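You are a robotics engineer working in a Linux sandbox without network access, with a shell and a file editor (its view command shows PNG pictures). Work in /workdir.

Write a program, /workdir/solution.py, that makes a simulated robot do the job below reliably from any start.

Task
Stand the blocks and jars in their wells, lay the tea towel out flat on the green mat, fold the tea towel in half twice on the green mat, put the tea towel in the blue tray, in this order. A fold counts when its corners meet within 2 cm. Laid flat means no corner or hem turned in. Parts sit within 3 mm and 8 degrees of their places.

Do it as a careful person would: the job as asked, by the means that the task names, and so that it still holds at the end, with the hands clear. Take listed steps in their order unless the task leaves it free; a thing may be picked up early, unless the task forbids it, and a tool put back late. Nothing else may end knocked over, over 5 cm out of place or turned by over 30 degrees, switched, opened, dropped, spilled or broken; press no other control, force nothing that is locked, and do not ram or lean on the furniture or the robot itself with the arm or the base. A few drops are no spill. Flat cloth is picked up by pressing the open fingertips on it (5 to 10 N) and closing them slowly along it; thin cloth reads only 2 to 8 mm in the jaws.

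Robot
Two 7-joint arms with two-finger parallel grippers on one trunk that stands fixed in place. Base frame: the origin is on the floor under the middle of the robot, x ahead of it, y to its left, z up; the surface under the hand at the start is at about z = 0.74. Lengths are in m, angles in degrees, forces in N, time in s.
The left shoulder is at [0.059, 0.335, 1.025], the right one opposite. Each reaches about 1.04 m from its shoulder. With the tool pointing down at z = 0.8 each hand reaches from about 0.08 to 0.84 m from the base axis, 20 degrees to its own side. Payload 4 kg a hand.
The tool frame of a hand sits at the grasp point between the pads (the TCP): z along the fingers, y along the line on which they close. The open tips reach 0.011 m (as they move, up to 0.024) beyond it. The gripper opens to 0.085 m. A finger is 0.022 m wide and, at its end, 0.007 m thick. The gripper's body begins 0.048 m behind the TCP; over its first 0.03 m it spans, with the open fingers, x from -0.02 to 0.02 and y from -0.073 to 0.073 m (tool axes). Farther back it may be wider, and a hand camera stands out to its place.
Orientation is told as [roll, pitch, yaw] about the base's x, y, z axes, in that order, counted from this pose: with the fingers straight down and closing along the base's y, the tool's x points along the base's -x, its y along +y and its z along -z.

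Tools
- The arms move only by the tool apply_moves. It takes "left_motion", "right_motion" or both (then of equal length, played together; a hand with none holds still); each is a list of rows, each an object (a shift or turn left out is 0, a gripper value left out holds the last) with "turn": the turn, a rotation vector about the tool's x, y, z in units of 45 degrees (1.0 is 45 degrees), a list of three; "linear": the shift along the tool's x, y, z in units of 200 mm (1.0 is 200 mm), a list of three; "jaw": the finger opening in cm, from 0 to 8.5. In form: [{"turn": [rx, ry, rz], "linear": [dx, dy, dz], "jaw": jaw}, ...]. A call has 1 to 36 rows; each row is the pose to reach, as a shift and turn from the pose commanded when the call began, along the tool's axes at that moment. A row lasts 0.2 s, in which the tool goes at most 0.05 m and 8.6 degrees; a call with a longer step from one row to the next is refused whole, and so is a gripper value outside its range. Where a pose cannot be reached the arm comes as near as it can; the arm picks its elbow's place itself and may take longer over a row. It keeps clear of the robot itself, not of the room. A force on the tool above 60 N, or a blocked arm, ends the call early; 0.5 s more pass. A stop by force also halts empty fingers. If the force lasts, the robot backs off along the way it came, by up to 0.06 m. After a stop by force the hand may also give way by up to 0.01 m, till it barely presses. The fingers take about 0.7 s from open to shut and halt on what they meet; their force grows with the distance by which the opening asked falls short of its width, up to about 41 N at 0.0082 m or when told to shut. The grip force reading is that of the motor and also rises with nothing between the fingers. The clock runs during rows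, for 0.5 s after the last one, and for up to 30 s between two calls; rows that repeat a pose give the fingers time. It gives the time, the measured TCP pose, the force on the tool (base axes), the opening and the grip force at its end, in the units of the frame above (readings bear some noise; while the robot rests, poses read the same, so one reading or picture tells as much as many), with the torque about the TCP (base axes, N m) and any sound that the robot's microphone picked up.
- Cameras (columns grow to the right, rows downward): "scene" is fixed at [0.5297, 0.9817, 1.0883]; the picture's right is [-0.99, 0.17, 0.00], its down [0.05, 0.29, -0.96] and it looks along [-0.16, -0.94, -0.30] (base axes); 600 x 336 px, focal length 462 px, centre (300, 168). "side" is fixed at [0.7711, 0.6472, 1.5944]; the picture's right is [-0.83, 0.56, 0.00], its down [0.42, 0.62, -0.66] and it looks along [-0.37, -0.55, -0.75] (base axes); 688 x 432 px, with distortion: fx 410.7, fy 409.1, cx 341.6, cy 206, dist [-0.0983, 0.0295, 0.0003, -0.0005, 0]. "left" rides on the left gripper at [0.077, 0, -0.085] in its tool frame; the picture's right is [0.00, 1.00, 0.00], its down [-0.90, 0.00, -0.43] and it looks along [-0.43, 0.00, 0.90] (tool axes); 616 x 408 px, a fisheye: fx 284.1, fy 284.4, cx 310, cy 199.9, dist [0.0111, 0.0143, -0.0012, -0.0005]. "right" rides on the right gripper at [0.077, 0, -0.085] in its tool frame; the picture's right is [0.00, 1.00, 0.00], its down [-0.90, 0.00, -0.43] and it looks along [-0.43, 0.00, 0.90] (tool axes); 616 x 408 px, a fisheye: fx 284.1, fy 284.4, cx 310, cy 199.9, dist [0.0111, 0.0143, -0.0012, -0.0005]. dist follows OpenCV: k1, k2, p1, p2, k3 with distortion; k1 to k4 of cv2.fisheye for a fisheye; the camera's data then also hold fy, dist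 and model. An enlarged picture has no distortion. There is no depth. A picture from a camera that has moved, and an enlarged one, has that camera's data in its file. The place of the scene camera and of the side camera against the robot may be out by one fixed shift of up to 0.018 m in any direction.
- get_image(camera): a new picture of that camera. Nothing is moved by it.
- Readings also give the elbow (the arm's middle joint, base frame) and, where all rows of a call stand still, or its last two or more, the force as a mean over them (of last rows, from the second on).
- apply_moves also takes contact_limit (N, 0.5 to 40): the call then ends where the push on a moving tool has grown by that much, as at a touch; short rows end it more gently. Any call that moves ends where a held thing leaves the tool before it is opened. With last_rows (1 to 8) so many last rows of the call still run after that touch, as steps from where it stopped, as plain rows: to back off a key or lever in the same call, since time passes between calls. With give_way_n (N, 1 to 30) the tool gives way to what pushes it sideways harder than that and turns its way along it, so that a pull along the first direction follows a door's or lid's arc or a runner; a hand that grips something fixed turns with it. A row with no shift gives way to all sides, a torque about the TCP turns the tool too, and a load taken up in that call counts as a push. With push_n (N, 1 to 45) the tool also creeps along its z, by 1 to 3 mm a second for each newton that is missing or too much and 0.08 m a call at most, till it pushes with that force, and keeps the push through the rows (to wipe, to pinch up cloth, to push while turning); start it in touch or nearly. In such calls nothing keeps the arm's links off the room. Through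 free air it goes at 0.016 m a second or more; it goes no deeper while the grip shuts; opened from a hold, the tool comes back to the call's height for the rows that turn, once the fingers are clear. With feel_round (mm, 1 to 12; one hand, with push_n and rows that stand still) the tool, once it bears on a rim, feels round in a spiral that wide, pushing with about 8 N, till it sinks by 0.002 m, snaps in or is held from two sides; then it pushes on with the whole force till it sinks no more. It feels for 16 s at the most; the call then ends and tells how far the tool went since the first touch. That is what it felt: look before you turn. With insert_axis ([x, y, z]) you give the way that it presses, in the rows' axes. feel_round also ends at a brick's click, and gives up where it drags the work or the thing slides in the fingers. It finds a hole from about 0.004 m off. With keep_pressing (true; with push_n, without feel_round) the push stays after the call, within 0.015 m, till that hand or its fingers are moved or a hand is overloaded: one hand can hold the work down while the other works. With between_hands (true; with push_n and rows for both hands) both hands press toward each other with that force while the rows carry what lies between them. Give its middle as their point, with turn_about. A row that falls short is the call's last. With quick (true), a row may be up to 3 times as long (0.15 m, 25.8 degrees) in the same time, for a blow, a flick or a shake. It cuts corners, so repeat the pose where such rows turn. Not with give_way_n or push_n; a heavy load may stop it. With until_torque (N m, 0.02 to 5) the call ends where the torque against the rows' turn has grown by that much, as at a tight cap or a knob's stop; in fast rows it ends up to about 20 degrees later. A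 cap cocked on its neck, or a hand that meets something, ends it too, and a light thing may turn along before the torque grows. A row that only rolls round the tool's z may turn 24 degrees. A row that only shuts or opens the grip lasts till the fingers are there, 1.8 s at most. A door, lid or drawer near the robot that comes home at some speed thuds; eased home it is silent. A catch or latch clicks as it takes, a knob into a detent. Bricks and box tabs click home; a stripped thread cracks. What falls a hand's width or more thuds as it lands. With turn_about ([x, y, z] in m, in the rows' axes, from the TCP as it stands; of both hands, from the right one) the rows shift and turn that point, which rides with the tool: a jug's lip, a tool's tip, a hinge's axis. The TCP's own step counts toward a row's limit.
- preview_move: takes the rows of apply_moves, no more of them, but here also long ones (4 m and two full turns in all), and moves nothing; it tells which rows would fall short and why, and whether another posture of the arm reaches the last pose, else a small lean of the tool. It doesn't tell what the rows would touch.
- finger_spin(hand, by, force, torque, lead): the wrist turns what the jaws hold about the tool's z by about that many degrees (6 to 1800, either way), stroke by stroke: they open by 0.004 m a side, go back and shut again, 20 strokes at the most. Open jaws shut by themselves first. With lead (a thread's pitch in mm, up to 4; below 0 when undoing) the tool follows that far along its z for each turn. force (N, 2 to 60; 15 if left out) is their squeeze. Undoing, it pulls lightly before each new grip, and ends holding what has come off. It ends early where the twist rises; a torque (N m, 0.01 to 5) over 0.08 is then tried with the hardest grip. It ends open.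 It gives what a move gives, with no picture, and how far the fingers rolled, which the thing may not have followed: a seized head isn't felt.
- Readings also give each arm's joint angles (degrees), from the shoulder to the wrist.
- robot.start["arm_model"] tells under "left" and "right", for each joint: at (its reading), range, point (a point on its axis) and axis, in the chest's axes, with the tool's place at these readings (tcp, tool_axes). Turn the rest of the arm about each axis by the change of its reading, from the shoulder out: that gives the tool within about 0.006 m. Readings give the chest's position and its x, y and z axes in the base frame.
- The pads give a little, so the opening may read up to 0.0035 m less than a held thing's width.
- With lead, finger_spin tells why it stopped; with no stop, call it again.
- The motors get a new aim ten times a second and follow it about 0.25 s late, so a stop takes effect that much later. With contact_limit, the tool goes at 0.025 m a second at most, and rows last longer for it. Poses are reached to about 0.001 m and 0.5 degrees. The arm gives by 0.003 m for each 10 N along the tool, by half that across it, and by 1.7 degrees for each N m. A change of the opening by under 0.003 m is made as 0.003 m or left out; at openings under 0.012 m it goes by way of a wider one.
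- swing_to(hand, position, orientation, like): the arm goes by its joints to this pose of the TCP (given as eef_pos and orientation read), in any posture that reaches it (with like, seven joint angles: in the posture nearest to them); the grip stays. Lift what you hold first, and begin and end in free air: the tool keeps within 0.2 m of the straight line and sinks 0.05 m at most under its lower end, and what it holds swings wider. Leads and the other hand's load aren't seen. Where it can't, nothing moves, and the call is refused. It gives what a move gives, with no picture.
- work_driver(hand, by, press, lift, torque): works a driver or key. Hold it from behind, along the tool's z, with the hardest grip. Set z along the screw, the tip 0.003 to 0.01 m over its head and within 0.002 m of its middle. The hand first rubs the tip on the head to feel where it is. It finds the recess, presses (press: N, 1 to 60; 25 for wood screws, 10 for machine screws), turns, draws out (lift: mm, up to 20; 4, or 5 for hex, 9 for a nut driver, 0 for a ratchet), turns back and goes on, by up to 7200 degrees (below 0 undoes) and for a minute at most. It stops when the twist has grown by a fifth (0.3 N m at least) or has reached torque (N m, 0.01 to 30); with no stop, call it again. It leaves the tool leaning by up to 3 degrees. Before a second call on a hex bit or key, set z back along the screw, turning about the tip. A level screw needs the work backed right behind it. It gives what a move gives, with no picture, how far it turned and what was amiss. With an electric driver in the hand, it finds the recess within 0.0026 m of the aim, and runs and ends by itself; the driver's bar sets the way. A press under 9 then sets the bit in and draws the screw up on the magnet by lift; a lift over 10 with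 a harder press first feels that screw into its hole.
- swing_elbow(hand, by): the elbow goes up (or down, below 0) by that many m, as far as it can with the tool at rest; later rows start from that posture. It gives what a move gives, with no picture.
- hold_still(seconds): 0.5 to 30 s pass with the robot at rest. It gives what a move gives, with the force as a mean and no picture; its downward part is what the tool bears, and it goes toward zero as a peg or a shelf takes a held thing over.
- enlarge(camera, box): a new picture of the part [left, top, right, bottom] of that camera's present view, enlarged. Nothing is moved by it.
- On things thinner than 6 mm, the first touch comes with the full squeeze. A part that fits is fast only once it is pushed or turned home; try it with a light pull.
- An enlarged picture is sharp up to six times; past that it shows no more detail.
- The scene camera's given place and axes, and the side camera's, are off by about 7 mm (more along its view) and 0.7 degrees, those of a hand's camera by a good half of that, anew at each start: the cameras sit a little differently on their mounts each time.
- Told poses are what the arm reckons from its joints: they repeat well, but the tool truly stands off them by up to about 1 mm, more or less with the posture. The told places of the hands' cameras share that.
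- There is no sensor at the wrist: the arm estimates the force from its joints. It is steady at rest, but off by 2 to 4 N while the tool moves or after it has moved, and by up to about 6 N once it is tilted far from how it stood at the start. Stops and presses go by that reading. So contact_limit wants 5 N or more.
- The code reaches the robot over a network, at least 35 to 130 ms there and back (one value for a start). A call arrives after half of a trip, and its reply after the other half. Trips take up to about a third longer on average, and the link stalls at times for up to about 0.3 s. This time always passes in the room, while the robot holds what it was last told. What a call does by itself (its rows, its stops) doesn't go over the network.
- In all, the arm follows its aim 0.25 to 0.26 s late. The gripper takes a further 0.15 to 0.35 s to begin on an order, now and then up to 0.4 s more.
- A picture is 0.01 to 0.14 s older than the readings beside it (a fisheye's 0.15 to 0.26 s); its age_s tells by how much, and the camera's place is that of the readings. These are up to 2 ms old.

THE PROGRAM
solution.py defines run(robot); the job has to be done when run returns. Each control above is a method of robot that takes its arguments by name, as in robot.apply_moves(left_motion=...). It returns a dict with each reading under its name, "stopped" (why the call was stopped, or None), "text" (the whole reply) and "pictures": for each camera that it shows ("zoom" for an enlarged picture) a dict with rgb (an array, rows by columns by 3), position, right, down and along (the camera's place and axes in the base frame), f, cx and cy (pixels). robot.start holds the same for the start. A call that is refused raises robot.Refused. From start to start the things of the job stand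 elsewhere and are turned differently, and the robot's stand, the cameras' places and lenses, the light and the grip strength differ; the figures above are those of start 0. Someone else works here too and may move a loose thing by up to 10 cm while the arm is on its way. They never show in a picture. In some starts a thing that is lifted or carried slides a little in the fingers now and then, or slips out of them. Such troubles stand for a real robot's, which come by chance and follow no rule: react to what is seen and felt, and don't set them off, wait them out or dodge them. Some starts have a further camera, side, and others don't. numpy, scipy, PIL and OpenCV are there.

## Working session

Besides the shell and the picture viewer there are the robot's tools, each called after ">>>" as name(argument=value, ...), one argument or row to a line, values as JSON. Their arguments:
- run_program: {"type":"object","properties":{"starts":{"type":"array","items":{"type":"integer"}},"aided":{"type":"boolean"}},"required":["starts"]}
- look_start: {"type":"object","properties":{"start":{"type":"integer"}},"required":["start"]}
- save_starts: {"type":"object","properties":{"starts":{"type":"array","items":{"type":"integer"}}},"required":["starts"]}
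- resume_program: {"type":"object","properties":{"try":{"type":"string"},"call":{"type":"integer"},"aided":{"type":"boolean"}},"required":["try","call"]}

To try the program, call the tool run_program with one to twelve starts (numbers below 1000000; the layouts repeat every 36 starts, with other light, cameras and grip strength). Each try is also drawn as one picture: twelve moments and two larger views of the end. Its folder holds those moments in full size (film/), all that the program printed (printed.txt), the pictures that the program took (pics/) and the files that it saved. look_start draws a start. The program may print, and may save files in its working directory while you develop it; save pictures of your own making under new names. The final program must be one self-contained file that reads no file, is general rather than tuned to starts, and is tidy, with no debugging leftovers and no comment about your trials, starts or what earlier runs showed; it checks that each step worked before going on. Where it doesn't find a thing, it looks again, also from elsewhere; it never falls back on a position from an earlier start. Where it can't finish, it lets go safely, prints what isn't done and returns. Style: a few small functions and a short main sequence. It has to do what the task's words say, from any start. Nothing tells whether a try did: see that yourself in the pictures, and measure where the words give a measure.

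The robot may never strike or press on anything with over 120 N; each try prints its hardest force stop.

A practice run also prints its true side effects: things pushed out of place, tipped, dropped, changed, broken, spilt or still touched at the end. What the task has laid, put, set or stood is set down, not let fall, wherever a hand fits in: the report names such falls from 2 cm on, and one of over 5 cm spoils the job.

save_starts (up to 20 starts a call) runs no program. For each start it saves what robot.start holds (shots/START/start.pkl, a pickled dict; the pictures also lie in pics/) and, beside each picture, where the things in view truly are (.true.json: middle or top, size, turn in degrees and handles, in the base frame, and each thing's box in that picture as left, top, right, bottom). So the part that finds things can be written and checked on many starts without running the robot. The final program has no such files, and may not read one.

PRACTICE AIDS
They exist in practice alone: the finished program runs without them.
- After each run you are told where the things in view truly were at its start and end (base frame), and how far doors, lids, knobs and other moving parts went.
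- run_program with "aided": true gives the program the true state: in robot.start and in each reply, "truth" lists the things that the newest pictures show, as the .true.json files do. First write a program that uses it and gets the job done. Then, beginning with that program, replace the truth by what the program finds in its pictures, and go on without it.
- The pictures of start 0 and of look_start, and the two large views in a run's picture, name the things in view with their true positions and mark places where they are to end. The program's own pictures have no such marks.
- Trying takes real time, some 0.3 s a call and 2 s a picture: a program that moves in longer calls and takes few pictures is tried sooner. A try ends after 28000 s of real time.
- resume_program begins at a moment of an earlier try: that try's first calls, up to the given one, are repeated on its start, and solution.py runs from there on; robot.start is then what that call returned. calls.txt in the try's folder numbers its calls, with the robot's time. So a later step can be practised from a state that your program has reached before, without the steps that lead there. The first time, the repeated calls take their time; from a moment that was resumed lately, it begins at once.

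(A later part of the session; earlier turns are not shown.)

```bash
cd /workdir && cat src/seeing.py
```

```text
# ---------------------------------------------------------------- seeing the parts

RUBBER, BASE_HEIGHT, HEAD_HEIGHT, HEAD_RADIUS = 0.0028, 0.015, 0.032, 0.008
KNOB = ((0.0063, 0.017), (0.0063, 0.0225), (0.008, 0.0265), (0.008, 0.032), (0.008, 0.037), (0.0072, 0.039), (0.005, 0.04))
JAR_RADIUS, LID_HEIGHT, JAR_HEIGHT = 0.012, 0.0325, 0.042
HOLDER_SIZE, HOLDER_TOP, WELL_DEPTH, PLAY = np.array([0.15, 0.16]), 0.767, 0.011, 0.0008
BOARD_SIZE, BOARD_TOP, BOARD_OFFSET = np.array([0.345, 0.19]), 0.749, np.array([-0.085, 0.0])


def regular(sides, inradius):
    """A regular polygon with one side square to -x, counter-clockwise."""
    angles = 180 + (np.arange(sides) + 0.5) * 360 / sides
    return direction(angles).T * inradius / np.cos(np.pi / sides)


def oblong(length, width):
    return regular(4, 0.5) * [length, width]


def wall_normals(polygon):
    return -np.array([left_of(unit(b - a)) for a, b in zip(polygon, np.roll(polygon, -1, axis=0))])


def prism(polygon, bottom, top):
    """The faces of an upright prism, each as its outward normal and its offset."""
    walls = [(*normal, 0, normal @ corner) for normal, corner in zip(wall_normals(polygon), polygon)]
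    return np.array(walls + [(0, 0, 1, top), (0, 0, -1, -bottom)])


def rim_edges(polygon, z, facing, spacing=0.004):
    """Samples along a level polygon: point, tangent and the normals of the two faces that meet there."""
    for a, b in zip(polygon, np.roll(polygon, -1, axis=0)):
        count, along = max(1, round(np.linalg.norm(b - a) / spacing)), unit(b - a)
        wall = at(-left_of(along), 0)
        for share in (np.arange(count) + 0.5) / count:
            yield at(a + (b - a) * share, z), at(along, 0), wall, facing * UP if facing else wall


def corner_edges(polygon, heights):
    for before, corner, after in zip(np.roll(polygon, 1, axis=0), polygon, np.roll(polygon, -1, axis=0)):
        for z in heights:
            yield at(corner, z), UP, at(-left_of(unit(corner - before)), 0), at(-left_of(unit(after - corner)), 0)


def turned_surface(profile):
    """Samples of a surface of revolution. They have no tangent and count where they are seen edge-on."""
    for a, b in zip(np.array(profile), np.array(profile[1:])):
        (radius, z), (outward, upward) = (a + b) / 2, -left_of(unit(b - a))
        for radial in direction(np.arange(0, 360, 20)).T:
            yield at(radius * radial, z), np.zeros(3), at(outward * radial, upward), at(outward * radial, upward)


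class Model:
    """A thing in its own frame: the prisms that it fills, and samples of the edges that it shows."""

    def __init__(self, solids, *edges):
        self.solids, self.samples = solids, np.array([edge for group in edges for edge in group])
        self.points, self.tangents, self.normals = self.samples[:, 0], self.samples[:, 1], self.samples[:, 2:]
        self.smooth = ~self.tangents.any(1)

    def above(self, height):
        return Model(self.solids, self.samples[self.points[:, 2] > height])

    def sighted(self, view, turns, places):
        """For many poses at once, the samples that the view shows: pose, sample, pixel and the edge's normal."""
        rays = np.einsum("mji,mj->mi", turns, view.origin - places)[:, None] - self.points
        facing = np.einsum("mni,nki->mnk", rays, self.normals).max(2) / np.linalg.norm(rays[:, :1], axis=2)
        pose, index = np.nonzero(np.where(self.smooth, np.abs(facing) < 0.17, facing > 0.05))
        across = np.where(self.smooth[index, None], self.normals[index, 0], np.cross(self.tangents[index], rays[pose, index]))
        pixels = view.project(np.einsum("kij,kj->ki", turns[pose], self.points[index]) + places[pose])
        normals = np.einsum("kij,kj->ki", turns[pose], across) @ view.axes[:, :2]
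        shown = sample(view.clear, pixels) > 0.5
        normals /= 1e-12 + np.linalg.norm(normals, axis=1, keepdims=True)
        return pose[shown], index[shown], pixels[shown], normals[shown]

    def support(self, views, turns, places, blur):
        """How well, from 0 to 1, the views' edges bear out each of many poses, give or take `blur` metres."""
        total, count = np.zeros(len(places)), np.full(len(places), 10.0)
        for view in views:
            pose, _, pixels, normals = self.sighted(view, turns, places)
            edges = view.edges(max(0.6, round(blur * view.pixels_at(places[0]) * 2) / 2))
            total += np.bincount(pose, (sample(edges, pixels) * doubled(normals)).sum(1), len(places))
            count += np.bincount(pose, minlength=len(places))
        return total / count

    def matches(self, view, axes, place, reach):
        """Samples with the picture's strongest edge within `reach` pixels across: point, pixel, normal, weight."""
        _, index, pixels, normals = self.sighted(view, axes[None], place[None])
        steps = np.linspace(-reach, reach, 21)
        slopes = sample(view.slopes, pixels[:, None] + steps[:, None] * normals[:, None]).reshape(-1, 21, 2, 3)
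        strength = np.linalg.norm(np.einsum("nsdc,nd->nsc", slopes, normals), axis=2)
        peaks = (strength[:, 1:-1] >= strength[:, :-2]) & (strength[:, 1:-1] > strength[:, 2:])
        best = 1 + np.argmax(peaks * np.sqrt(strength[:, 1:-1]) * (1 - 0.6 * (steps[1:-1] / reach) ** 2), axis=1)
        rows = np.arange(len(best))
        before, top, after = (strength[rows, best + k] for k in (-1, 0, 1))
        offset = steps[best] + reach / 20 * np.clip((after - before) / np.maximum(2 * top - before - after, 1e-9), -1, 1)
        weight = peaks.any(1) * top ** 2 / (EDGE_FLOOR ** 2 + (slopes[rows, best] ** 2).sum((1, 2)))
        return self.points[index], pixels + offset[:, None] * normals, normals, weight

    def misfits(self, views, axes, place, reach):
        """A function that gives, for a pose near this one, the distances in pixels to the matching edges."""
        found = [self.matches(view, axes, place, reach * view.pixels_at(place)) for view in views]
        return lambda axes, place: np.concatenate([
            weight * softened(((view.project(points @ axes.T + place) - pixels) * normals).sum(1), 0.2 * reach * view.pixels_at(place))
            for view, (points, pixels, normals, weight) in zip(views, found)])


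@dataclass
class Kind:
    """A kind of part: its foot, the turn after which it looks the same, and its wells in the holder's frame."""
    name: str
    foot: np.ndarray
    period: float
    wells: tuple

    def __post_init__(self):
        self.is_jar = len(self.wells) > 1
        if self.is_jar:
            self.handle_height, self.handle_width = JAR_HEIGHT - 0.009, 2 * JAR_RADIUS
            self.model = Model([prism(self.foot, 0, JAR_HEIGHT)], rim_edges(self.foot, 0, -1),
                               rim_edges(self.foot, LID_HEIGHT, 0), rim_edges(self.foot * 0.96, JAR_HEIGHT, 1),
                               turned_surface([(JAR_RADIUS, z) for z in np.linspace(0, LID_HEIGHT, 6)]))
        else:
            self.handle_height, self.handle_width = HEAD_HEIGHT, 2 * HEAD_RADIUS
            walls = corner_edges(self.foot, (0.007, 0.012)) if self.period > 30 else turned_surface(
                [(0.017, z) for z in (0.002, 0.008, BASE_HEIGHT)])
            self.model = Model([prism(self.foot, 0, BASE_HEIGHT), prism(regular(8, HEAD_RADIUS), BASE_HEIGHT, 0.04)],
                               rim_edges(self.foot, 0, -1), rim_edges(self.foot, RUBBER, 0),
                               rim_edges(self.foot, BASE_HEIGHT, 1), walls, turned_surface(KNOB))


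KINDS = (Kind("oblong block", oblong(0.042, 0.020), 180, ((-0.042, -0.052),)),
         Kind("square block", regular(4, 0.015), 90, ((-0.048, 0.0),)),
         Kind("round block", regular(16, 0.0167), 22.5, ((-0.048, 0.052),)),
         Kind("six-sided block", regular(6, 0.016), 60, ((0.002, -0.008),)),
         Kind("three-sided block", regular(3, 0.0115), 120, ((-0.0035, 0.045),)),
         Kind("ink jar", regular(12, JAR_RADIUS), 30, ((0.05, 0.03), (0.05, -0.035))))
WELLS = [(kind, well) for kind in KINDS for well in kind.wells]


def well_rim(kind, well):
    both = wall_normals(kind.foot) + np.roll(wall_normals(kind.foot), 1, axis=0)
    return kind.foot + well + 2 * PLAY * both / (both ** 2).sum(1, keepdims=True)


def holder_model(wells):
    """The holder with these wells empty, on its board between the board's corner stops, on the table."""
    solids = [prism(oblong(*HOLDER_SIZE), -1, 0), prism(oblong(*HOLDER_SIZE + 0.018), -1, -0.01),
              prism(oblong(*BOARD_SIZE) + BOARD_OFFSET, -1, BOARD_TOP - HOLDER_TOP),
              prism(oblong(3, 3), -1, TABLE_Z - HOLDER_TOP)]
    return Model(solids, rim_edges(oblong(*HOLDER_SIZE), 0, 1, 0.008),
                 *(rim_edges(well_rim(kind, well)[::-1], 0, 1) for kind, well in wells))


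@dataclass
class Thing:
    """A part, or the holder, as it stands: `place` is the middle of a part's foot or of the holder's top."""
    model: Model
    axes: np.ndarray
    place: np.ndarray
    kind: Kind = None

    @property
    def tilt(self):
        return np.degrees(np.arccos(np.clip(self.axes[2, 2], -1, 1)))

    @property
    def middle(self):
        return self.point(0.015 * UP)

    def point(self, local):
        return self.place + np.asarray(local) @ self.axes.T

    def local(self, points):
        return (points - self.place) @ self.axes

    def gap_to(self, points):
        """About how far the points lie outside it."""
        local = self.local(points)
        return np.min([(local @ faces[:, :3].T - faces[:, 3]).max(-1) for faces in self.model.solids], axis=0)

    def score(self, views):
        return self.model.support(views, self.axes[None], self.place[None], 0.0003)[0]

    def changes(self, amounts, frame):
        """Axes and places after shifts and turns along the frame's axes; the turns are about a block's head."""
        axes, pivot = turn(amounts[..., 3:] @ frame.T) @ self.axes, UP * HEAD_HEIGHT * (self.kind is not None)
        return axes, self.point(pivot) + amounts[..., :3] @ frame.T - axes @ pivot

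    def searched(self, views, leeway, frame=np.eye(3)):
        """The pose, within about the leeway of three shifts and three turns, that the views bear out best."""
        random, best = np.random.default_rng(0), np.zeros((1, 6))
        for spread, blur in ((1.0, 0.0015), (0.5, 0.001), (0.25, 0.0006)):
            trials = np.vstack([best, best[random.integers(len(best), size=300)] + random.normal(size=(300, 6)) * spread])
            scores = self.model.support(views, *self.changes(trials * leeway, frame), blur)
            best = trials[np.argsort(0.005 * (trials ** 2).sum(1) - scores)[:8]]
        return Thing(self.model, *self.changes(best[0] * leeway, frame), self.kind)

    def fitted(self, views, leeway, frame=np.eye(3), reaches=(0.003, 0.002, 0.001, 0.001)):
        """The pose nearby, within the leeway of three shifts and three turns, at which the edges fit the views best."""
        leeway, change = np.array(leeway), np.zeros(6)
        for reach in reaches:
            misfits = self.model.misfits(views, *self.changes(change, frame), reach)
            change = least_squares(lambda change: np.concatenate([misfits(*self.changes(change, frame)), change / leeway]),
                                   change, x_scale=np.minimum(leeway, [0.001] * 3 + [0.05] * 3), max_nfev=8).x
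        return Thing(self.model, *self.changes(change, frame), self.kind)


LOOSE = (0.004, 0.004, 0.004, 0.3, 0.3, 0.3)
SNUG = (0.001, 0.001, 0.0005, 0.01, 0.01, 0.03)
SLIDING = (0.004, 0.004, 0.00002, 0.0002, 0.0002, 0.3)


def holder_in(view, middle):
    """The holder, found by its reddish top and the pattern of its wells, or None."""
    top = TopView(view, middle, (0.6, 0.6), HOLDER_TOP)
    red, blue = tints(cv2.GaussianBlur(top.rgb, (0, 0), 1.5))
    labels, _ = ndimage.label(opened((red > 0.65) & (red < 1.1) & (red + blue > 0.55), 5))
    options = []
    for patch in (labels == label for label in 1 + np.flatnonzero(np.bincount(labels.ravel())[1:] > 5000)):
        middle, size, angle = cv2.minAreaRect(np.float32(top.place(outline(patch)) * 1000))
        options += [Thing(holder_model(WELLS), about_z(angle + quarter), at(np.array(middle) / 1000, HOLDER_TOP))
                    .searched([view], (0.006, 0.006, 0, 0, 0, 0.04)).fitted([view], SLIDING)
                    for quarter in range(0, 360, 90) if max(size) < 230]
    holder = max(options, key=lambda option: option.score([view]), default=None)
    return holder if holder and holder.score([view]) > 0.3 else None


def peaks_in(values, grid, apart, count):
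    """The grid points of the highest values that lie some way apart."""
    values, grid = values.ravel().copy(), grid.reshape(-1, 3)
    for _ in range(count):
        best = grid[np.argmax(values)]
        yield best, values.max()
        values[np.linalg.norm(grid - best, axis=1) < apart] = -np.inf


def orange_in(view):
    red, blue = tints(view.rgb)
    return np.float32(red - blue > 1.2)


def seeds(views, middle, size):
    """Likely places of the blocks' heads, which look round from all sides, and of the jars' orange bodies."""
    sides = [np.arange(-side / 2, side / 2, 0.002) for side in size]
    grid = np.stack(np.meshgrid(*sides, np.arange(0.007, 0.064, 0.004)), -1) + at(middle, TABLE_Z)
    roundness, colour, count = np.zeros((3,) + grid.shape[:-1])
    for view in views:
        pixels, radius = view.project(grid), HEAD_RADIUS * view.pixels_at(grid)
        shown, radii = sample(view.clear, pixels), np.geomspace(*np.percentile(radius, [2, 98]), 5)
        nearest = np.abs(radius[..., None] - radii).argmin(-1)
        for i, ring in enumerate(radii):
            roundness += shown * (nearest == i) * sample(view.rings(ring), pixels)
        colour += shown * sample(cv2.GaussianBlur(orange_in(view), (0, 0), 0.7 * radii[2]), pixels)
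        count += shown
    count = np.maximum(count, 0.7 * len(views))
    many = round(40 * size[0])
    return list(peaks_in(roundness / count, grid, 0.015, many)), list(peaks_in(colour / count, grid, 0.03, many // 3))


def trial_turns(period):
    """Turns that cover the ways in which a part with this period may stand or lie."""
    leans = [tilt * direction(way) for tilt in (0, 12, 24, 36, 50, 65, 78, 90, 102)
             for way in np.linspace(0, 360, max(1, round(28 * np.sin(np.radians(tilt)))), endpoint=False)]
    spins = np.array([about_z(spin) for spin in (np.arange(0, period, 12) if period > 30 else [0])])
    return np.concatenate([leaning(lean) @ spins for lean in leans])


def gaps_below(points, holder):
    """How far each set of points floats over what lies beneath it; in a well it may lie lower."""
    over_wells = (np.abs(holder.local(points.mean(-2))[..., :2]) < HOLDER_SIZE / 2).all(-1)
    gaps = holder.gap_to(points).min(-1)
    return np.clip(0, gaps, gaps + WELL_DEPTH * over_wells)


def best_pose(kind, seed, views, holder):
    """The pose of a part of this kind, with its head or its body near the seed, that the views bear out best."""
    random, pivot = np.random.default_rng(0), UP * (0.016 if kind.is_jar else HEAD_HEIGHT)
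    turns = trial_turns(kind.period)
    middles = np.tile(seed, (len(turns), 1))
    for spread, keep, brood in ((1.0, 12, 20), (0.6, 6, 25), (0.3, 3, 30), (0.0, 1, 1)):
        gaps = gaps_below((kind.model.points[::3] - pivot) @ turns.transpose(0, 2, 1) + middles[:, None], holder)
        if kind.is_jar and spread == 1:
            middles, gaps = middles - gaps[:, None] * UP, 0 * gaps
        near = np.argsort(np.abs(gaps))[:max(40, (np.abs(gaps) < 0.006).sum())]
        turns, middles = turns[near], middles[near]
        scores = kind.model.support(views, turns, middles - turns @ pivot, 0.0006 + 0.0009 * spread)
        best = np.repeat(np.argsort(15 * np.abs(gaps[near]) - scores)[:keep], brood)
        noise = random.normal(size=(len(best), 6)) * spread * (np.arange(len(best)) % brood > 0)[:, None]
        turns, middles = turn(0.09 * noise[:, :3]) @ turns[best], middles[best] + 0.0015 * noise[:, 3:]
    part = Thing(kind.model, turns[0], middles[0] - turns[0] @ pivot, kind)
    return (lid_end_up(part, views) if kind.is_jar else part).fitted(views, LOOSE, reaches=(0.002, 0.001))


def end_for_end(jar):
    return replace(jar, axes=jar.axes @ FINGERS_DOWN, place=jar.point(JAR_HEIGHT * UP))


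def lid_end_up(jar, views):
    """The jar, turned end for end if its orange shows at the wrong end."""
    wrong = 0.0
    for view, end in product(views, (1, -1)):
        sight = unit(jar.local(view.origin))
        aside, cap = at(unit(sight[:2]), 0), JAR_HEIGHT * UP * (end > 0)
        orange = sample(orange_in(view), view.project(jar.point([cap, cap - 0.004 * end * UP + JAR_RADIUS * aside])))
        wrong += end * (orange - 0.4) @ [max(end * sight[2], 0), sight @ aside]
    return end_for_end(jar) if wrong > 0 else jar


def parts_in(views, holder, middle, size, kinds, known, expected=()):
    """The parts of the given kinds (one may be listed twice) that the views show in a region, besides the known ones."""
    heads, bodies = ([seed for seed, strength in found if strength > least
                      and all(part.gap_to(seed) > 0.004 for part in known)]
                     for found, least in zip(seeds(views, middle, size), (0.08, 0.25)))
    found = [best_pose(kind, seed, views, holder) for kind in {kind.name: kind for kind in kinds}.values()
             for seed in (bodies if kind.is_jar else heads)] + [part.fitted(views, LOOSE) for part in expected]
    parts, wanted = [], [kind.name for kind in kinds]
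    for part in sorted(found, key=lambda part: -part.score(views)):
        free = all(np.linalg.norm(part.middle - other.middle) > 0.018 for other in parts + known)
        if part.kind.name in wanted and free and part.score(views) > 0.22:
            wanted.remove(part.kind.name)
            parts.append(part)
    return parts
```

```bash
cd /workdir && cat src/vision.py | head -260; cat src/dev.py src/xlib.py src/e9.py src/e11.py src/e15.py
```

```text
# ---------------------------------------------------------------- pictures

MAT_SIZE = np.array([0.37, 0.54])
MAT_COLOUR = np.array([95.0, 140.0, 116.0])
EDGE_FLOOR = 0.035


def sample(image, pixels):
    """The image's values at pixel positions (any shape, the last axis being column and row); 0 outside."""
    flat = np.asarray(pixels, np.float32).reshape(-1, 2)
    padded = np.concatenate([flat, np.zeros((1024 - len(flat) % 1024, 2), np.float32)]).reshape(-1, 1024, 2)
    values = cv2.remap(image, padded, None, cv2.INTER_LINEAR)
    return values.reshape((-1,) + image.shape[2:])[:len(flat)].reshape(np.shape(pixels)[:-1] + image.shape[2:])


def softened(errors, scale):
    """Errors for a least-squares fit in which those far over `scale` count for little."""
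    return np.sign(errors) * scale * np.sqrt(np.log1p((errors / scale) ** 2))


def tints(rgb):
    """Red and blue against green, on a log scale and counted from the mat's colour."""
    level = np.log((rgb + 2.0) / (MAT_COLOUR + 2.0))
    return level[..., 0] - level[..., 1], level[..., 2] - level[..., 1]


def largest(mask):
    labels, count = ndimage.label(mask)
    return labels == 1 + np.argmax(np.bincount(labels.ravel())[1:]) if count else mask


def opened(mask, size):
    disc = cv2.getStructuringElement(cv2.MORPH_ELLIPSE, (size, size))
    return cv2.morphologyEx(mask.astype(np.uint8), cv2.MORPH_OPEN, disc) > 0


def outline(mask):
    contours, _ = cv2.findContours(mask.astype(np.uint8), cv2.RETR_EXTERNAL, cv2.CHAIN_APPROX_NONE)
    return max(contours, key=len)[:, 0].astype(float)


def doubled(vectors):
    """Vectors with twice their angle and the square of their length, so that opposite ones agree."""
    x, y = np.moveaxis(vectors, -1, 0)
    return np.stack([x * x - y * y, 2 * x * y], -1)


class View:
    """An enlarged picture and its camera, corrected for how that truly sits on the hand."""

    def __init__(self, picture, mount=np.zeros(6), gain=np.ones(3), fingers=()):
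        self.picture, self.gain = picture, np.float32(gain)
        self.rgb = picture["rgb"].astype(np.float32) * self.gain
        self.focus, self.middle = picture["f"], np.array([picture["cx"], picture["cy"]]) - 0.5
        self.remount(mount)
        self.clear = np.pad(np.ones(np.array(self.rgb.shape[:2]) - 8, np.float32), 4)
        for corners in fingers:
            self.hide(corners)
        level = np.log(cv2.GaussianBlur(self.rgb, (0, 0), 1.0) + 8.0)
        self.slopes = np.dstack(np.gradient(level, axis=(1, 0)))
        self.fields = {}

    def hide(self, points):
        """Marks what lies behind the points' hull as not to be seen."""
        cv2.fillConvexPoly(self.clear, cv2.convexHull(np.int32(self.project(points).clip(-5000, 5000))), 0.0)

    def edges(self, blur):
        """The picture's edges as doubled normals, all of about the same strength, spread over some pixels."""
        if blur not in self.fields:
            slopes = np.stack([self.slopes[..., :3], self.slopes[..., 3:]], -1)
            power = (slopes ** 2).sum((2, 3))
            field = doubled(slopes).sum(2) / (EDGE_FLOOR ** 2 + 0.5 * (power + cv2.dilate(power, np.ones((3, 3)))))[..., None]
            self.fields[blur] = cv2.GaussianBlur(field, (0, 0), blur) * np.hypot(1, blur / 1.5)
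        return self.fields[blur]

    def rings(self, radius):
        """For each pixel, how much of a circle of that radius round it is an edge."""
        span = np.arange(-int(radius) - 3, int(radius) + 4)
        edges = self.edges(round(max(radius / 4, 3)) / 2)
        offsets = np.dstack(np.meshgrid(span, span))
        distance = np.linalg.norm(offsets, axis=2, keepdims=True) + 1e-6
        ring = np.exp(-(distance - radius) ** 2)
        kernel = np.float32(doubled(offsets / distance) * ring / ring.sum())
        return sum(cv2.filter2D(edges[..., k], -1, kernel[..., k]) for k in (0, 1))

    def pixels_at(self, points):
        """Pixels to the metre at the points' distance."""
        return self.focus / np.maximum((points - self.origin) @ self.axes[:, 2], 0.02)

    def remount(self, mount):
        told = np.column_stack([self.picture[key] for key in ("right", "down", "along")])
        self.axes, self.origin = told @ turn(mount[:3]), self.picture["position"] + told @ mount[3:]

    def project(self, points):
        local = (points - self.origin) @ self.axes
        return local[..., :2] / np.maximum(local[..., 2:], 1e-3) * self.focus + self.middle

    def on_level(self, pixels, z):
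        """Where the rays through the pixels meet the level z."""
        rays = np.insert((pixels - self.middle) / self.focus, 2, 1.0, axis=-1) @ self.axes.T
        return self.origin + rays * (z - self.origin[2]) / np.minimum(rays[..., 2:], -1e-3)


def green_patch(view):
    """The mat's pixels in a picture that is not yet colour-balanced."""
    red, green, blue = np.moveaxis(cv2.GaussianBlur(view.rgb, (0, 0), 1.5), -1, 0)
    return largest(opened((green > 1.15 * red) & (green > 1.04 * blue) & (green > 35), 5))


def mat_border(view):
    """Pixel positions, to a fraction, where the mat borders on the bare table."""
    smooth = cv2.GaussianBlur(view.rgb, (0, 0), 1.0)
    redness = smooth[..., 0] - 0.96 * smooth[..., 1]
    slope = np.dstack(np.gradient(redness)[::-1])
    points = outline(largest(opened(redness < 0, 5) & (tints(smooth)[1] < 0.2)))[::3]
    for _ in range(2):
        rise = sample(slope, points)
        points = points - np.clip(rise * (sample(redness, points) / (1 + (rise ** 2).sum(1)))[:, None], -1, 1)
    beyond = sample(smooth, points + 4 * rise / (1e-3 + np.linalg.norm(rise, axis=1, keepdims=True)))
    red, blue = tints(beyond)
    return points[(np.abs(red - 0.56) < 0.12) & (blue < 0) & (beyond[:, 1] > 80)]


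def fit_mount(views, mat, doubt):
    """The camera's offset on its hand, and the mat's place within `doubt`, that make all views agree on the mat."""
    borders = [mat_border(view) for view in views]
    guess = np.array([0.0] * 6 + [*mat.middle, mat.turn])
    leeway = np.array([0.008] * 3 + [0.005] * 3 + [doubt, doubt, 200 * doubt])

    def gaps(values):
        for view, border in zip(views, borders):
            view.remount(values[:6])
            local = (view.on_level(border, TABLE_Z) - at(values[6:8], 0)) @ about_z(values[8])
            yield (np.abs(local[:, :2]) - MAT_SIZE / 2).max(1)

    def misfit(values, scale):
        return np.concatenate([softened(gap, scale) / 0.004 for gap in gaps(values)] + [(values - guess) / leeway])

    values = guess
    for scale in (0.01, 0.002, 0.001):
        values = least_squares(misfit, values, args=(scale,), x_scale=leeway).x
    log('CAL', np.degrees(values[:3]), values[3:], np.median(np.abs(np.concatenate(list(gaps(values))))))
    return values[:6], Frame(values[6:8], values[8])


class TopView:
    """A picture laid out on a level: one pixel to the millimetre, columns along x and rows along y."""

    def __init__(self, view, middle, size, z=TABLE_Z + 0.002):
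        self.corner = np.asarray(middle)[:2] - np.asarray(size) / 2
        columns, rows = (np.arange(int(side * 1000)) for side in size)
        self.xy = self.place(np.dstack(np.meshgrid(columns, rows)))
        pixels = view.project(np.insert(self.xy, 2, z, axis=2))
        self.rgb, self.clear = sample(view.rgb, pixels), sample(view.clear, pixels) > 0.5

    def place(self, pixels):
        return self.corner + np.asarray(pixels) / 1000

    def read(self, image, xy):
        return sample(image.astype(np.float32), (np.asarray(xy) - self.corner) * 1000)


@dataclass
class Frame:
    """The middle of something that lies on the table, and how it is turned."""
    middle: np.ndarray
    turn: float = 0.0

    @property
    def ahead(self):
        return direction(self.turn)

    @property
    def left(self):
        return direction(self.turn + 90)

    def place(self, ahead=0.0, left=0.0):
        return self.middle + ahead * self.ahead + left * self.left

    def local(self, xy):
        return (xy - self.middle) @ np.column_stack([self.ahead, self.left])


class Eye:
    """The camera on a hand."""

    def __init__(self, arms, hand):
        self.arms, self.hand, self.mount, self.gain = arms, hand, np.zeros(6), np.ones(3)
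        self.lens, tool = arms.robot.start["pictures"][hand], arms.pose(hand)
        self.place = tool.axes.T @ (self.lens["position"] - tool.pos)
        self.axes = tool.axes.T @ np.column_stack([self.lens[key] for key in ("right", "down", "along")])

    def picture(self, target, half_angle):
        """An enlarged view round a point, from where the hand is."""
        tool = self.arms.pose(self.hand)
        ray = self.axes.T @ (tool.axes.T @ (target - tool.pos) - self.place)
        pixel = [self.lens["cx"], self.lens["cy"]] + self.lens["f"] * np.arccos(unit(ray)[2]) * unit(ray[:2])
        size, reach = np.array(self.lens["rgb"].shape[1::-1]), self.lens["f"] * np.radians(half_angle)
        box = [*np.clip(pixel - reach, 0, size - 40), *np.clip(pixel + reach, 40, size)]
        picture = self.arms.robot.enlarge(camera=self.hand, box=[int(side) for side in box])["pictures"]["zoom"]
        return View(picture, self.mount, self.gain, hand_boxes(tool, self.arms.width(self.hand))[:4])

    def look(self, target, yaw, distance, half_angle, slant=12.0):
        """Brings the camera to that distance from a point, `slant` degrees off the vertical, and takes a view."""
        lens = target + distance * at(-direction(yaw) * np.sin(np.radians(slant)), np.cos(np.radians(slant)))
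        pose = Pose(lens, easy_yaw(self.hand, lens, yaw, 360), jaw=WIDE)
        self.arms.travel(self.hand, reachable(self.hand, pose.moved(-pose.axes @ self.place)))
        return self.picture(target, half_angle)

    def find_mat(self, spots):
        """Looks at one spot after another till the whole mat shows, and balances the colours on it."""
        spots = [np.array(spot) for spot in spots]
        for _ in range(6):
            view = self.look(at(spots.pop(0), TABLE_Z), -180, 0.42, 42)
            patch = green_patch(view)
            if patch.sum() > 2000:
                rim = view.on_level(outline(patch), TABLE_Z)[:, :2]
                middle, size, angle = cv2.minAreaRect(np.float32(rim * 1000))
                if np.abs(np.sort(size) / 1000 - MAT_SIZE).max() < 0.04:
                    self.gain = MAT_COLOUR / np.median(view.rgb[patch], axis=0)
                    return Frame(np.array(middle) / 1000, wrap(angle, 90))
                spots.insert(0, np.array(middle) / 1000)
            if not spots:
                break
        raise Trouble("the green mat was not found")

    def calibrate(self, mat, doubt, stations):
        """Learns how the camera truly sits from views of the mat; returns the mat as they show it."""
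        views = [self.look(at(mat.place(ahead, left), TABLE_Z), yaw, distance, 38, 18)
                 for ahead, left, yaw, distance in stations]
        self.mount, mat = fit_mount(views, mat, doubt)
        return mat


PARKED = {"left": Pose(np.array([0.45, 0.55, 0.97]), -180.0), "right": Pose(np.array([0.45, -0.40, 0.97]), -180.0)}
STATIONS = {"left": ((0, 0, -180, 0.40), (0, -0.08, -270, 0.36), (0.13, 0.22, -270, 0.25), (0.13, 0.22, -180, 0.25),
                     (0.13, 0.22, -90, 0.25), (0, 0.08, -90, 0.36), (0.05, 0.1, 0, 0.38)),
            "right": ((0, -0.04, -180, 0.38), (0, -0.1, -90, 0.34))}


def park(arms, hand):
    if np.linalg.norm(arms.pose(hand).pos - PARKED[hand].pos) > 0.02:
        arms.travel(hand, PARKED[hand])


def set_up_eyes(arms):
    """Both hand cameras, calibrated on the mat, and the mat."""
    eyes = {hand: Eye(arms, hand) for hand in HANDS}
    park(arms, "right")
    mat = eyes["left"].calibrate(eyes["left"].find_mat([(0.5, 0.1), (0.45, 0.4), (0.45, -0.15)]), 0.02, STATIONS["left"])
    park(arms, "left")
    eyes["right"].find_mat([mat.middle, mat.place(0, -0.1)])
    eyes["right"].calibrate(mat, 0.00002, STATIONS["right"])
    park(arms, "right")
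    return eyes, mat

# ======== dev only
import time, pickle, os, sys
def log(*a):
    with open('log.txt','a') as f: print(*[np.round(x,4).tolist() if isinstance(x,np.ndarray) else (round(x,4) if isinstance(x,float) else x) for x in a], file=f)
class Spy:
    def __init__(s, robot): s._r=robot; s.start=robot.start; s.Refused=robot.Refused; s.n=0
    def __getattr__(s, name):
        def f(**kw):
            t=time.time(); s.n+=1
            try: out=getattr(s._r,name)(**kw)
            except s.Refused as e:
                log('#',s.n,name,'REFUSED',e); raise
            extra=[l[:150] for l in out['text'].split('\n') if 'short' in l or 'sound' in l or 'felt' in l]
            hs=[h for h in HANDS if h+'_motion' in kw or kw.get('hand')==h]
            st=' | '.join('%s %s %s F%s w%.4f g%.0f e%s'%(h[0],out[h+'_eef_pos'],out[h+'_orientation'],out[h+'_ft_force'],out[h+'_width'],out[h+'_grip_force'],np.round(out[h+'_elbow'],2).tolist()) for h in hs).replace(', ',' ')
            log('#',s.n,name if name!='apply_moves' else 'mv','%.0fs'%(time.time()-t),out.get('time_s') or '',st,(out.get('stopped') or '')[:70],extra or '')
            s.last=out
            return out
        return f
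def start_arms(robot):
    a=Arms(Spy(robot))
    if 'left_eef_pos' not in robot.start or robot.start['time_s']>0:
        a.rest()
        for h,s in (('left',-1),('right',1)):
            az=heading(a.pose(h).pos[:2]-SHOULDER[h][:2]); a.yaw[h]=az-180+s*(-1)*0+ (a.reading[h+'_joint angles'][6]*s)
    return a
def truth_towel(a, cam='side'):
    o=a.robot.get_image(camera=cam)
    t=[t for t in o['truth'] if t['name']=='tea towel'][0]
    log('TOWEL',t['own_corners'],t['lies_open'],t['top_z']); return np.array(t['own_corners'])
def dbg_truth(w, tag=''):
    if 'truth' not in w.arms.robot.start: return
    o=w.arms.robot.get_image(camera='side' if 'side' in w.arms.robot.start['pictures'] else 'scene')
    for t in o.get('truth',[]):
        if t['name']=='tea towel': log('TOWEL',tag,str((np.array(t['own_corners'])*1000).round().astype(int).tolist()).replace(', ',' '),t['lies_open'],t['top_z'])
def draw_towel(t):
    im=np.clip(t.top.rgb,0,255).astype(np.uint8)[...,::-1].copy(); px=lambda p: tuple(((p-t.top.corner)*1000).round().astype(int).tolist())
    cv2.polylines(im,[((t.rim-t.top.corner)*1000).round().astype(np.int32)],True,(255,0,255),1)
    for k in t.tips:
        cv2.circle(im,px(k.place),6,(0,0,255) if k.is_corner else (255,0,0),2); cv2.line(im,px(k.place),px(k.place+0.03*k.hem),(0,255,255),1)
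    for a,b in filter(None,[t.long_hem(t.tips)]): cv2.line(im,px(a.place),px(b.place),(255,255,0),1)
    return im.transpose(1,0,2)[::-1,::-1][20:-10,50:-80].copy()
def dbg_towel(w,t):
    n=w.arms.robot.n; cv2.imwrite('t%03d.jpg'%n,draw_towel(t))
    log('SEE',n,'area %.2f'%(t.area/TOWEL_LONG/TOWEL_SHORT),'tips',[round(float(k.likeness),2) for k in t.tips],'motifs',len(t.motifs),'hems',[(round(h.fault*1000),round(h.length*1000)) for h in t.spread_hems()],'cut' if t.is_cut_off else '')
    for x in w.arms.robot.last.get('truth',[]):
        if x['name']=='tea towel':
            c=np.array(x['own_corners'])*1000; d=lambda i,j:int(np.linalg.norm(c[i]-c[j]))
            log('TOWEL',str(c.round().astype(int).tolist()).replace(', ',' '),x['lies_open'],x['top_z'],'| 01',d(0,1),'23',d(2,3),'12',d(1,2),'30',d(3,0))
def draw_things(view,things):
    im=np.clip(view.rgb,0,255).astype(np.uint8)[...,::-1].copy(); im[view.clear<0.5]//=2
    for t in things:
        _,_,px,n=t.model.sighted(view,t.axes[None],t.place[None])
        for p,q in zip(px,n):
            d=left_of(q)*2; cv2.line(im,tuple(np.int32((p-d)*16).tolist()),tuple(np.int32((p+d)*16).tolist()),(255,0,0),1,cv2.LINE_AA,4)
    return im
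def dbg_parts(w,tag,parts,views,prior=None):
    n=w.arms.robot.n; cv2.imwrite('p%03d_%s.jpg'%(n,tag),np.hstack([cv2.resize(draw_things(v,parts),(616,616)) for v in views]))
    T=[t for t in w.arms.robot.last.get('truth',[]) if 'ink' in t['name'] or t['name'].endswith('block')]
    pickle.dump(dict(views=[({k:v for k,v in x.picture.items() if k!='rgb'},) for x in views],mount=w.eye.mount,gain=w.eye.gain,tool=w.arms.pose(HAND).__dict__,width=w.arms.width(HAND),parts=[(p.kind.name,p.axes,p.place) for p in parts],holder=(w.holder.axes,w.holder.place),truth=T),open('p%03d_%s.pkl'%(n,tag),'wb'))
    if tag=='wells': return
    if not parts: log(tag,n,'nothing')
    for p in parts:
        c=p.point([-0.0057*(p.kind.period==120)*-1,0,0.021 if p.kind.is_jar else 0.02]); s='%s %d %s tilt %.0f sc %.2f'%(tag,n,p.kind.name[:5],p.tilt,p.score(views))
        if T:
            q=min(T,key=lambda t:np.linalg.norm(t['centre']-c))
            s+=' | %s tilt %d d %s yaw %.1f'%(q['name'][:5],q['tilt'],((c-q['centre'])*1000).round(1).tolist(),wrap(heading(p.axes[:,0])-q['yaw'],30))
        if prior: A=w.arms.pose(HAND).axes; s+=' | slid %s %s'%((A.T@(p.point(UP*HEAD_HEIGHT)-prior.point(UP*HEAD_HEIGHT))*1000).round(1).tolist(),np.degrees(A.T@Rotation.from_matrix(p.axes@prior.axes.T).as_rotvec()).round(1).tolist())
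        log(s)
def resumed(robot, r):
    import re, glob, json
    r='/workdir/runs/'+r; L=open(r+'/log.txt').read(); cals=re.findall(r'CAL (\[.*?\]) (\[.*?\])',L); b=eval(cals[0][1]); mat=Frame(np.array(b[3:5]),b[5])
    arms=start_arms(robot); robot.start['pictures']=dict(robot.start.get('pictures') or {})
    eyes={}; Z=sorted(glob.glob(r+'/pics/*zoom.png'))
    for h,(a,b),z in zip(HANDS,cals,(Z[0],Z[8])):
        o=arms.robot.get_image(camera=h); robot.start['pictures'][h]=o['pictures'][h]
        e=eyes[h]=Eye(arms,h); e.mount=np.r_[np.radians(eval(a)),eval(b)[:3]]
        d={k:np.array(v) if isinstance(v,list) else v for k,v in json.load(open(z[:-4]+'.json')).items()}; d['rgb']=cv2.imread(z)[...,::-1].copy(); v=View(d); e.gain=MAT_COLOUR/np.median(v.rgb[green_patch(v)],0)
    if 'truth' in o: robot.start['truth']=o['truth']
    return arms,eyes,mat
RUN=int(os.path.basename(os.getcwd())[:3])
def dbg_now(self,tag):
    if 'truth' not in self.arms.robot.start: return
    for _ in range(2):
        for t in self.arms.robot.last.get('truth',[]):
            if t['name']=='tea towel': return log('NOW',tag,str((np.array(t['own_corners'])*1000).round().astype(int).tolist()).replace(', ',' '),t['top_z'],'hands',*[(self.arms.pose(h).pos*1000).round().astype(int).tolist() for h in HANDS])
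        self.arms.robot.get_image(camera='scene')
def dbg_spots(w,view,px):
    im=np.clip(view.rgb,0,255).astype(np.uint8)[...,::-1].copy(); im[view.clear<0.5]//=2
    for p in px: cv2.circle(im,tuple(np.int32(p).tolist()),1,(255,0,255),-1)
    cv2.imwrite('b%03d.jpg'%w.arms.robot.n,im)
def dbg_side(w,tag,spot,half=0.12):
    if not VAR.get('pics'): return
    r=w.arms.robot
    if 'sc' not in r.__dict__: r.sc=r.get_image(camera='scene')['pictures']['scene']
    P=r.sc; d=np.array(spot)-P['position']; z=d@P['along']; u=P['cx']+P['f']*(d@P['right'])/z; v=P['cy']+P['f']*(d@P['down'])/z; h=half*P['f']/z
    o=r.enlarge(camera='scene',box=[int(u-h),int(v-h*0.6),int(u+h),int(v+h*0.4)])
    im=o['pictures']['zoom']['rgb'][...,::-1].copy(); cv2.putText(im,tag,(5,25),0,0.9,(255,0,255),2); cv2.imwrite('s%03d.jpg'%r.n,im)
import re
START=int(os.getcwd().split('start')[-1])
def rel(self,tag):
    for _ in range(2):
        for t in self.arms.robot.last.get('truth',[]):
            if t['name']=='tea towel':
                c=np.array(t['own_corners'])*1000; m=c.mean(0); d=np.linalg.norm(c[:,None]-c,axis=2).max()
                return log('REL',tag,str((c-[m[0],m[1],741]).round().astype(int).tolist()).replace(', ',' '),'at',m[:2].round().astype(int).tolist(),'spread %.0f'%d,'w',*[round(self.arms.width(h)*1000,1) for h in HANDS])
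        self.arms.robot.get_image(camera='scene')
def setup(robot,run='028'):
    log(VAR)
    arms,eyes,mat=resumed(robot,'%s_start%d'%(run,START))
    w=TowelWork.__new__(TowelWork); w.arms,w.eyes,w.mat,w.bed,w.square=arms,eyes,mat,mat,{}
    t=eval(re.search(r'TRAY (\[.*?\]) (\S+)',open('/workdir/runs/%s_start%d/log.txt'%(run,START)).read()).expand(r'(\1,\2)')); w.tray=Frame(np.array(t[0]),t[1])
    return w
def pinch2(self,pinches,steps,push):
    self.touch_down(pinches)
    self.work_fingers(pinches,(1,1,1,*np.linspace(1,0,steps+1),0),push)
    if max(self.arms.width(hand) for hand in pinches) > 0.01: self.arms.rest()
    self.check_hold(pinches)
def across(self,towel,spot,w,insets):
    line=towel.frame()[1]
    return {hand: Pinch(towel.edge(spot,SIDE[hand]*line)-inset*SIDE[hand]*line,left_of(line),yaw,width=w) for hand,yaw,inset in zip(HANDS,(-90,-270),insets)}
def lefthand(self,z=0.76): return at(self.arms.pose('left').pos[:2]+[0,0.015],z)
def mid(self): return (self.arms.pose('left').pos+self.arms.pose('right').pos)/2
def look2(self):
    spot=mid(self)[:2]+[0.06,0]; park(self.arms,'right'); return Towel(self.eyes['left'].look(at(spot,TABLE_Z),self.mat.turn-180,0.40,38,11),self.mat,spot,TABLE_Z+0.004)
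def H(self,towel,w=0.055,steps=16,push=7,insets=(0.016,0.016),lean=0):
    middle,line=towel.frame()
    row=towel.motifs[np.argsort(np.abs((towel.motifs-middle)@left_of(line)))[:3]].mean(0)
    log('row-middle',(row-middle)*1000)
    pinch2(self,across(self,towel,row+VAR.get('b',0)*self.mat.ahead,w,insets),steps,push); rel(self,'pinched'); dbg_side(self,'H pinched',lefthand(self),0.06)
    self.rise(0.17); self.arms.rest(); rel(self,'hang'); dbg_side(self,'H hang',lefthand(self,0.84),0.2)
    lay(self,at(middle+[-0.04,0],0),0.15,lean)
def lay(self,end,hang,lean=0):
    way=-self.mat.ahead; end=end[:2]; L=np.array([lean,0.])
    self.carry([at(end-way*0.16,TABLE_Z+hang+0.035)],self.mat.left)
    self.carry([at(end-way*0.14,TABLE_Z+hang+0.01),at(end-way*0.08,TABLE_Z+0.03+hang*0.55),at(end-way*0.03,TOUCH_Z+0.03),at(end,TOUCH_Z+0.009)],self.mat.left,step=0.015,lean=L)
    rel(self,'down'); dbg_side(self,'down',lefthand(self)+[0.06,0,0],0.1)
    spot=lefthand(self)+[0.06,0,0]
    self.release(); rel(self,'off'); dbg_side(self,'off',spot,0.1)
def Tmid(self,towel,w=0.055,gap=0.012,steps=16,push=8,insets=(0.018,0.018)):
    middle,line=towel.frame(); out=left_of(line)
    e=towel.edge(middle,out)
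    pinch2(self,across(self,towel,e-(gap+w/2)*out,w,insets),steps,push); rel(self,'T pinched'); dbg_side(self,'T pinched',lefthand(self),0.06)
    self.rise(0.14); self.arms.rest(); rel(self,'T hang'); dbg_side(self,'T hang',lefthand(self,0.84),0.17)
    lay(self,at(e-(gap+w/2)*out,0),0.158-gap-w)
def edge2(self,towel,side,over,w,inset=0.016,tilt=0,lean=3.5):
    middle,line=towel.frame(); outward=-side*left_of(line); P={}
    for hand,yaw in (("left",-90),("right",-270)):
        end=towel.edge(towel.edge(middle,outward)-0.03*outward,SIDE[hand]*line)
        e=towel.edge(end-inset*SIDE[hand]*line,outward)
        P[hand]=Pinch(e-(over+w/2)*outward,-outward,yaw,-outward*w/2,width=w,lean=-lean*outward*(over<0),tilt=tilt)
    return P,outward
def iron(self,hems,outward,back=0.045,push=4,sweep=0.06):
    P={h:Pinch(e-back*outward,outward,y,width=0.002) for (h,e),y in zip(hems.items(),(-90,-270))}
    poses={h:reachable(h,Pose(at(p.middle,TOUCH_Z+0.011),self.arms.pose(h).yaw,jaw=0.0),self.mat.left) for h,p in P.items()}
    self.arms.go({h:p.moved(0.04*UP) for h,p in poses.items()}); self.arms.set_jaws({h:0.0 for h in HANDS}); self.arms.go(poses,step=0.01)
    self.arms.play({h:[self.arms.pose(h).moved(at(outward*sweep/2*s,0),jaw=sweep*s) for s in (0,0,0,0,*np.linspace(0,1,9))] for h in HANDS},push_n=push)
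    self.rise(0.05)
def C(self,towel,side,over,w,short=0.008,low=0.012,tilt=0,push=7):
    spot=at(towel.middle+0.11*self.mat.left,0.75)
    P,outward=edge2(self,towel,side,over,w,tilt=tilt); pinch2(self,P,13,push)
    dbg_side(self,'pinched',lefthand(self),0.06); rel(self,'pinched')
    starts={hand:self.arms.pose(hand) for hand in HANDS}
    hems={hand:towel.edge(pose.pos[:2],-outward) for hand,pose in starts.items()}
    spans={hand:hems[hand]+(over+w+short)*outward-pose.pos[:2] for hand,pose in starts.items()}
    top=0.158-over-w-0.012
    def arc(*shares):
        self.arms.go({hand:[reachable(hand,replace(pose,pos=at(pose.pos[:2]+s*spans[hand],TOUCH_Z+0.003+top*np.sin(np.pi*s)**0.9+low*s),lean=np.zeros(2))) for s in shares] for hand,pose in starts.items()},step=0.015)
    arc(0.05,0.1,0.16,0.22,0.3,0.4,0.5,0.6,0.7,0.8,0.9,0.95,1)
    view=spot-at(outward*0.09,0)
    dbg_side(self,'down',view,0.1); rel(self,'down')
    self.arms.play({hand:[self.arms.pose(hand).moved(at(-outward*shift,0),jaw=jaw) for shift,jaw in ((0,0.01),(0,0.025),(0.002,0.045),(0.005,0.065),(0.008,0.08),(0.008,0.08))] for hand in HANDS})
    dbg_side(self,'open',view,0.1); rel(self,'open')
    self.rise(0.05); rel(self,'off'); dbg_side(self,'off',view,0.1)
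    iron(self,hems,-outward); rel(self,'ironed'); dbg_side(self,'ironed',view,0.1)
def T2(self,towel,side,over,w,push=8,inset=0.02,tilt=0,lean=7):
    P,outward=edge2(self,towel,side,over,w,inset,tilt,lean); pinch2(self,P,16,push)
    rel(self,'T pinched'); dbg_side(self,'T pinched',lefthand(self),0.06)
    end=mid(self); hang=0.158-over-w
    self.rise(0.14); self.arms.rest(); rel(self,'T hang'); dbg_side(self,'T hang',lefthand(self,0.84),0.17)
    end=end[:2]-outward*0.03
    self.carry([at(end-outward*0.13,TABLE_Z+hang+0.035)],self.mat.left)
    self.carry([at(end-outward*0.11,TABLE_Z+hang+0.01),at(end-outward*0.07,TABLE_Z+0.03+hang*0.55),at(end-outward*0.03,TOUCH_Z+0.03),at(end,TOUCH_Z+0.009)],self.mat.left,step=0.015)
    spot=lefthand(self)-at(outward*0.03,0); rel(self,'down'); dbg_side(self,'down',spot,0.1)
    self.arms.play({hand:[self.arms.pose(hand).moved(at(outward*shift,0),jaw=jaw) for shift,jaw in ((0,0.01),(0.004,0.025),(0.01,0.045),(0.016,0.065),(0.022,0.08),(0.022,0.08))] for hand in HANDS})
    self.rise(0.05); rel(self,'off'); dbg_side(self,'off',spot,0.1)

def dbg_x(w,tag,half=0.1,z=0.76):
    if 'truth' in w.arms.robot.start: rel(w,tag)
    dbg_side(w,tag,lefthand(w,z),half)
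START=int(os.getcwd().split('start')[-1])
ORDER=[278,281,274,253,261,284,287,292,283,285,262,273]; I=ORDER.index(START) if START in ORDER else START
VAR=dict(steps=10,tries=1,ex=0.03,bias=(0.005,0.007)[I%2],tilt=(3,0)[I//2%2])
def run(robot):
    arms=start_arms(robot); log(VAR)
    try:
        eyes,mat=set_up_eyes(arms)
        global SEARCH_SPOTS; SEARCH_SPOTS=SEARCH_SPOTS[:2]
        try: PartsWork(arms,eyes['left'],mat).fill_wells()
        except Trouble as e: log('PARTS FAILED',e)
        except Exception as e:
            import traceback; log(traceback.format_exc()[-700:]); arms.set_jaws({'left':0.05})
        log('== PARTS'); TowelWork(arms,eyes,mat).finish(); log('== DONE')
    except Exception as e:
        import traceback; log(traceback.format_exc()[-500:])
START=int(os.getcwd().split('start')[-1])
ORDER=[148,151,134,137,176,141,143,130,129,117,139,160]; I=ORDER.index(START) if START in ORDER else START
VAR=dict(steps=12,tries=1,ex=0.03,bias=(0.005,0.007)[I%2],tilt=(3,0)[I//2%2])
def run(robot):
    arms=start_arms(robot); log(VAR)
    try:
        eyes,mat=set_up_eyes(arms)
        log('== PARTS'); TowelWork(arms,eyes,mat).finish(); log('== DONE')
    except Exception as e:
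        import traceback; log(traceback.format_exc()[-500:])
VAR=dict(steps=12,tries=1,ex=0.05,bias=0.002,pics=1,short=0.003,iron=4,lean=((2.3,2),{51:(3,2),52:(1,1.5)}[RUN]))
def run(robot):
    try:
        w=setup(robot); towel=w.look('left',np.array([0.41,0.06])); rel(w,'start')
        w.into_tray(towel)
    except Exception as e:
        import traceback; log(traceback.format_exc()[-700:])
```

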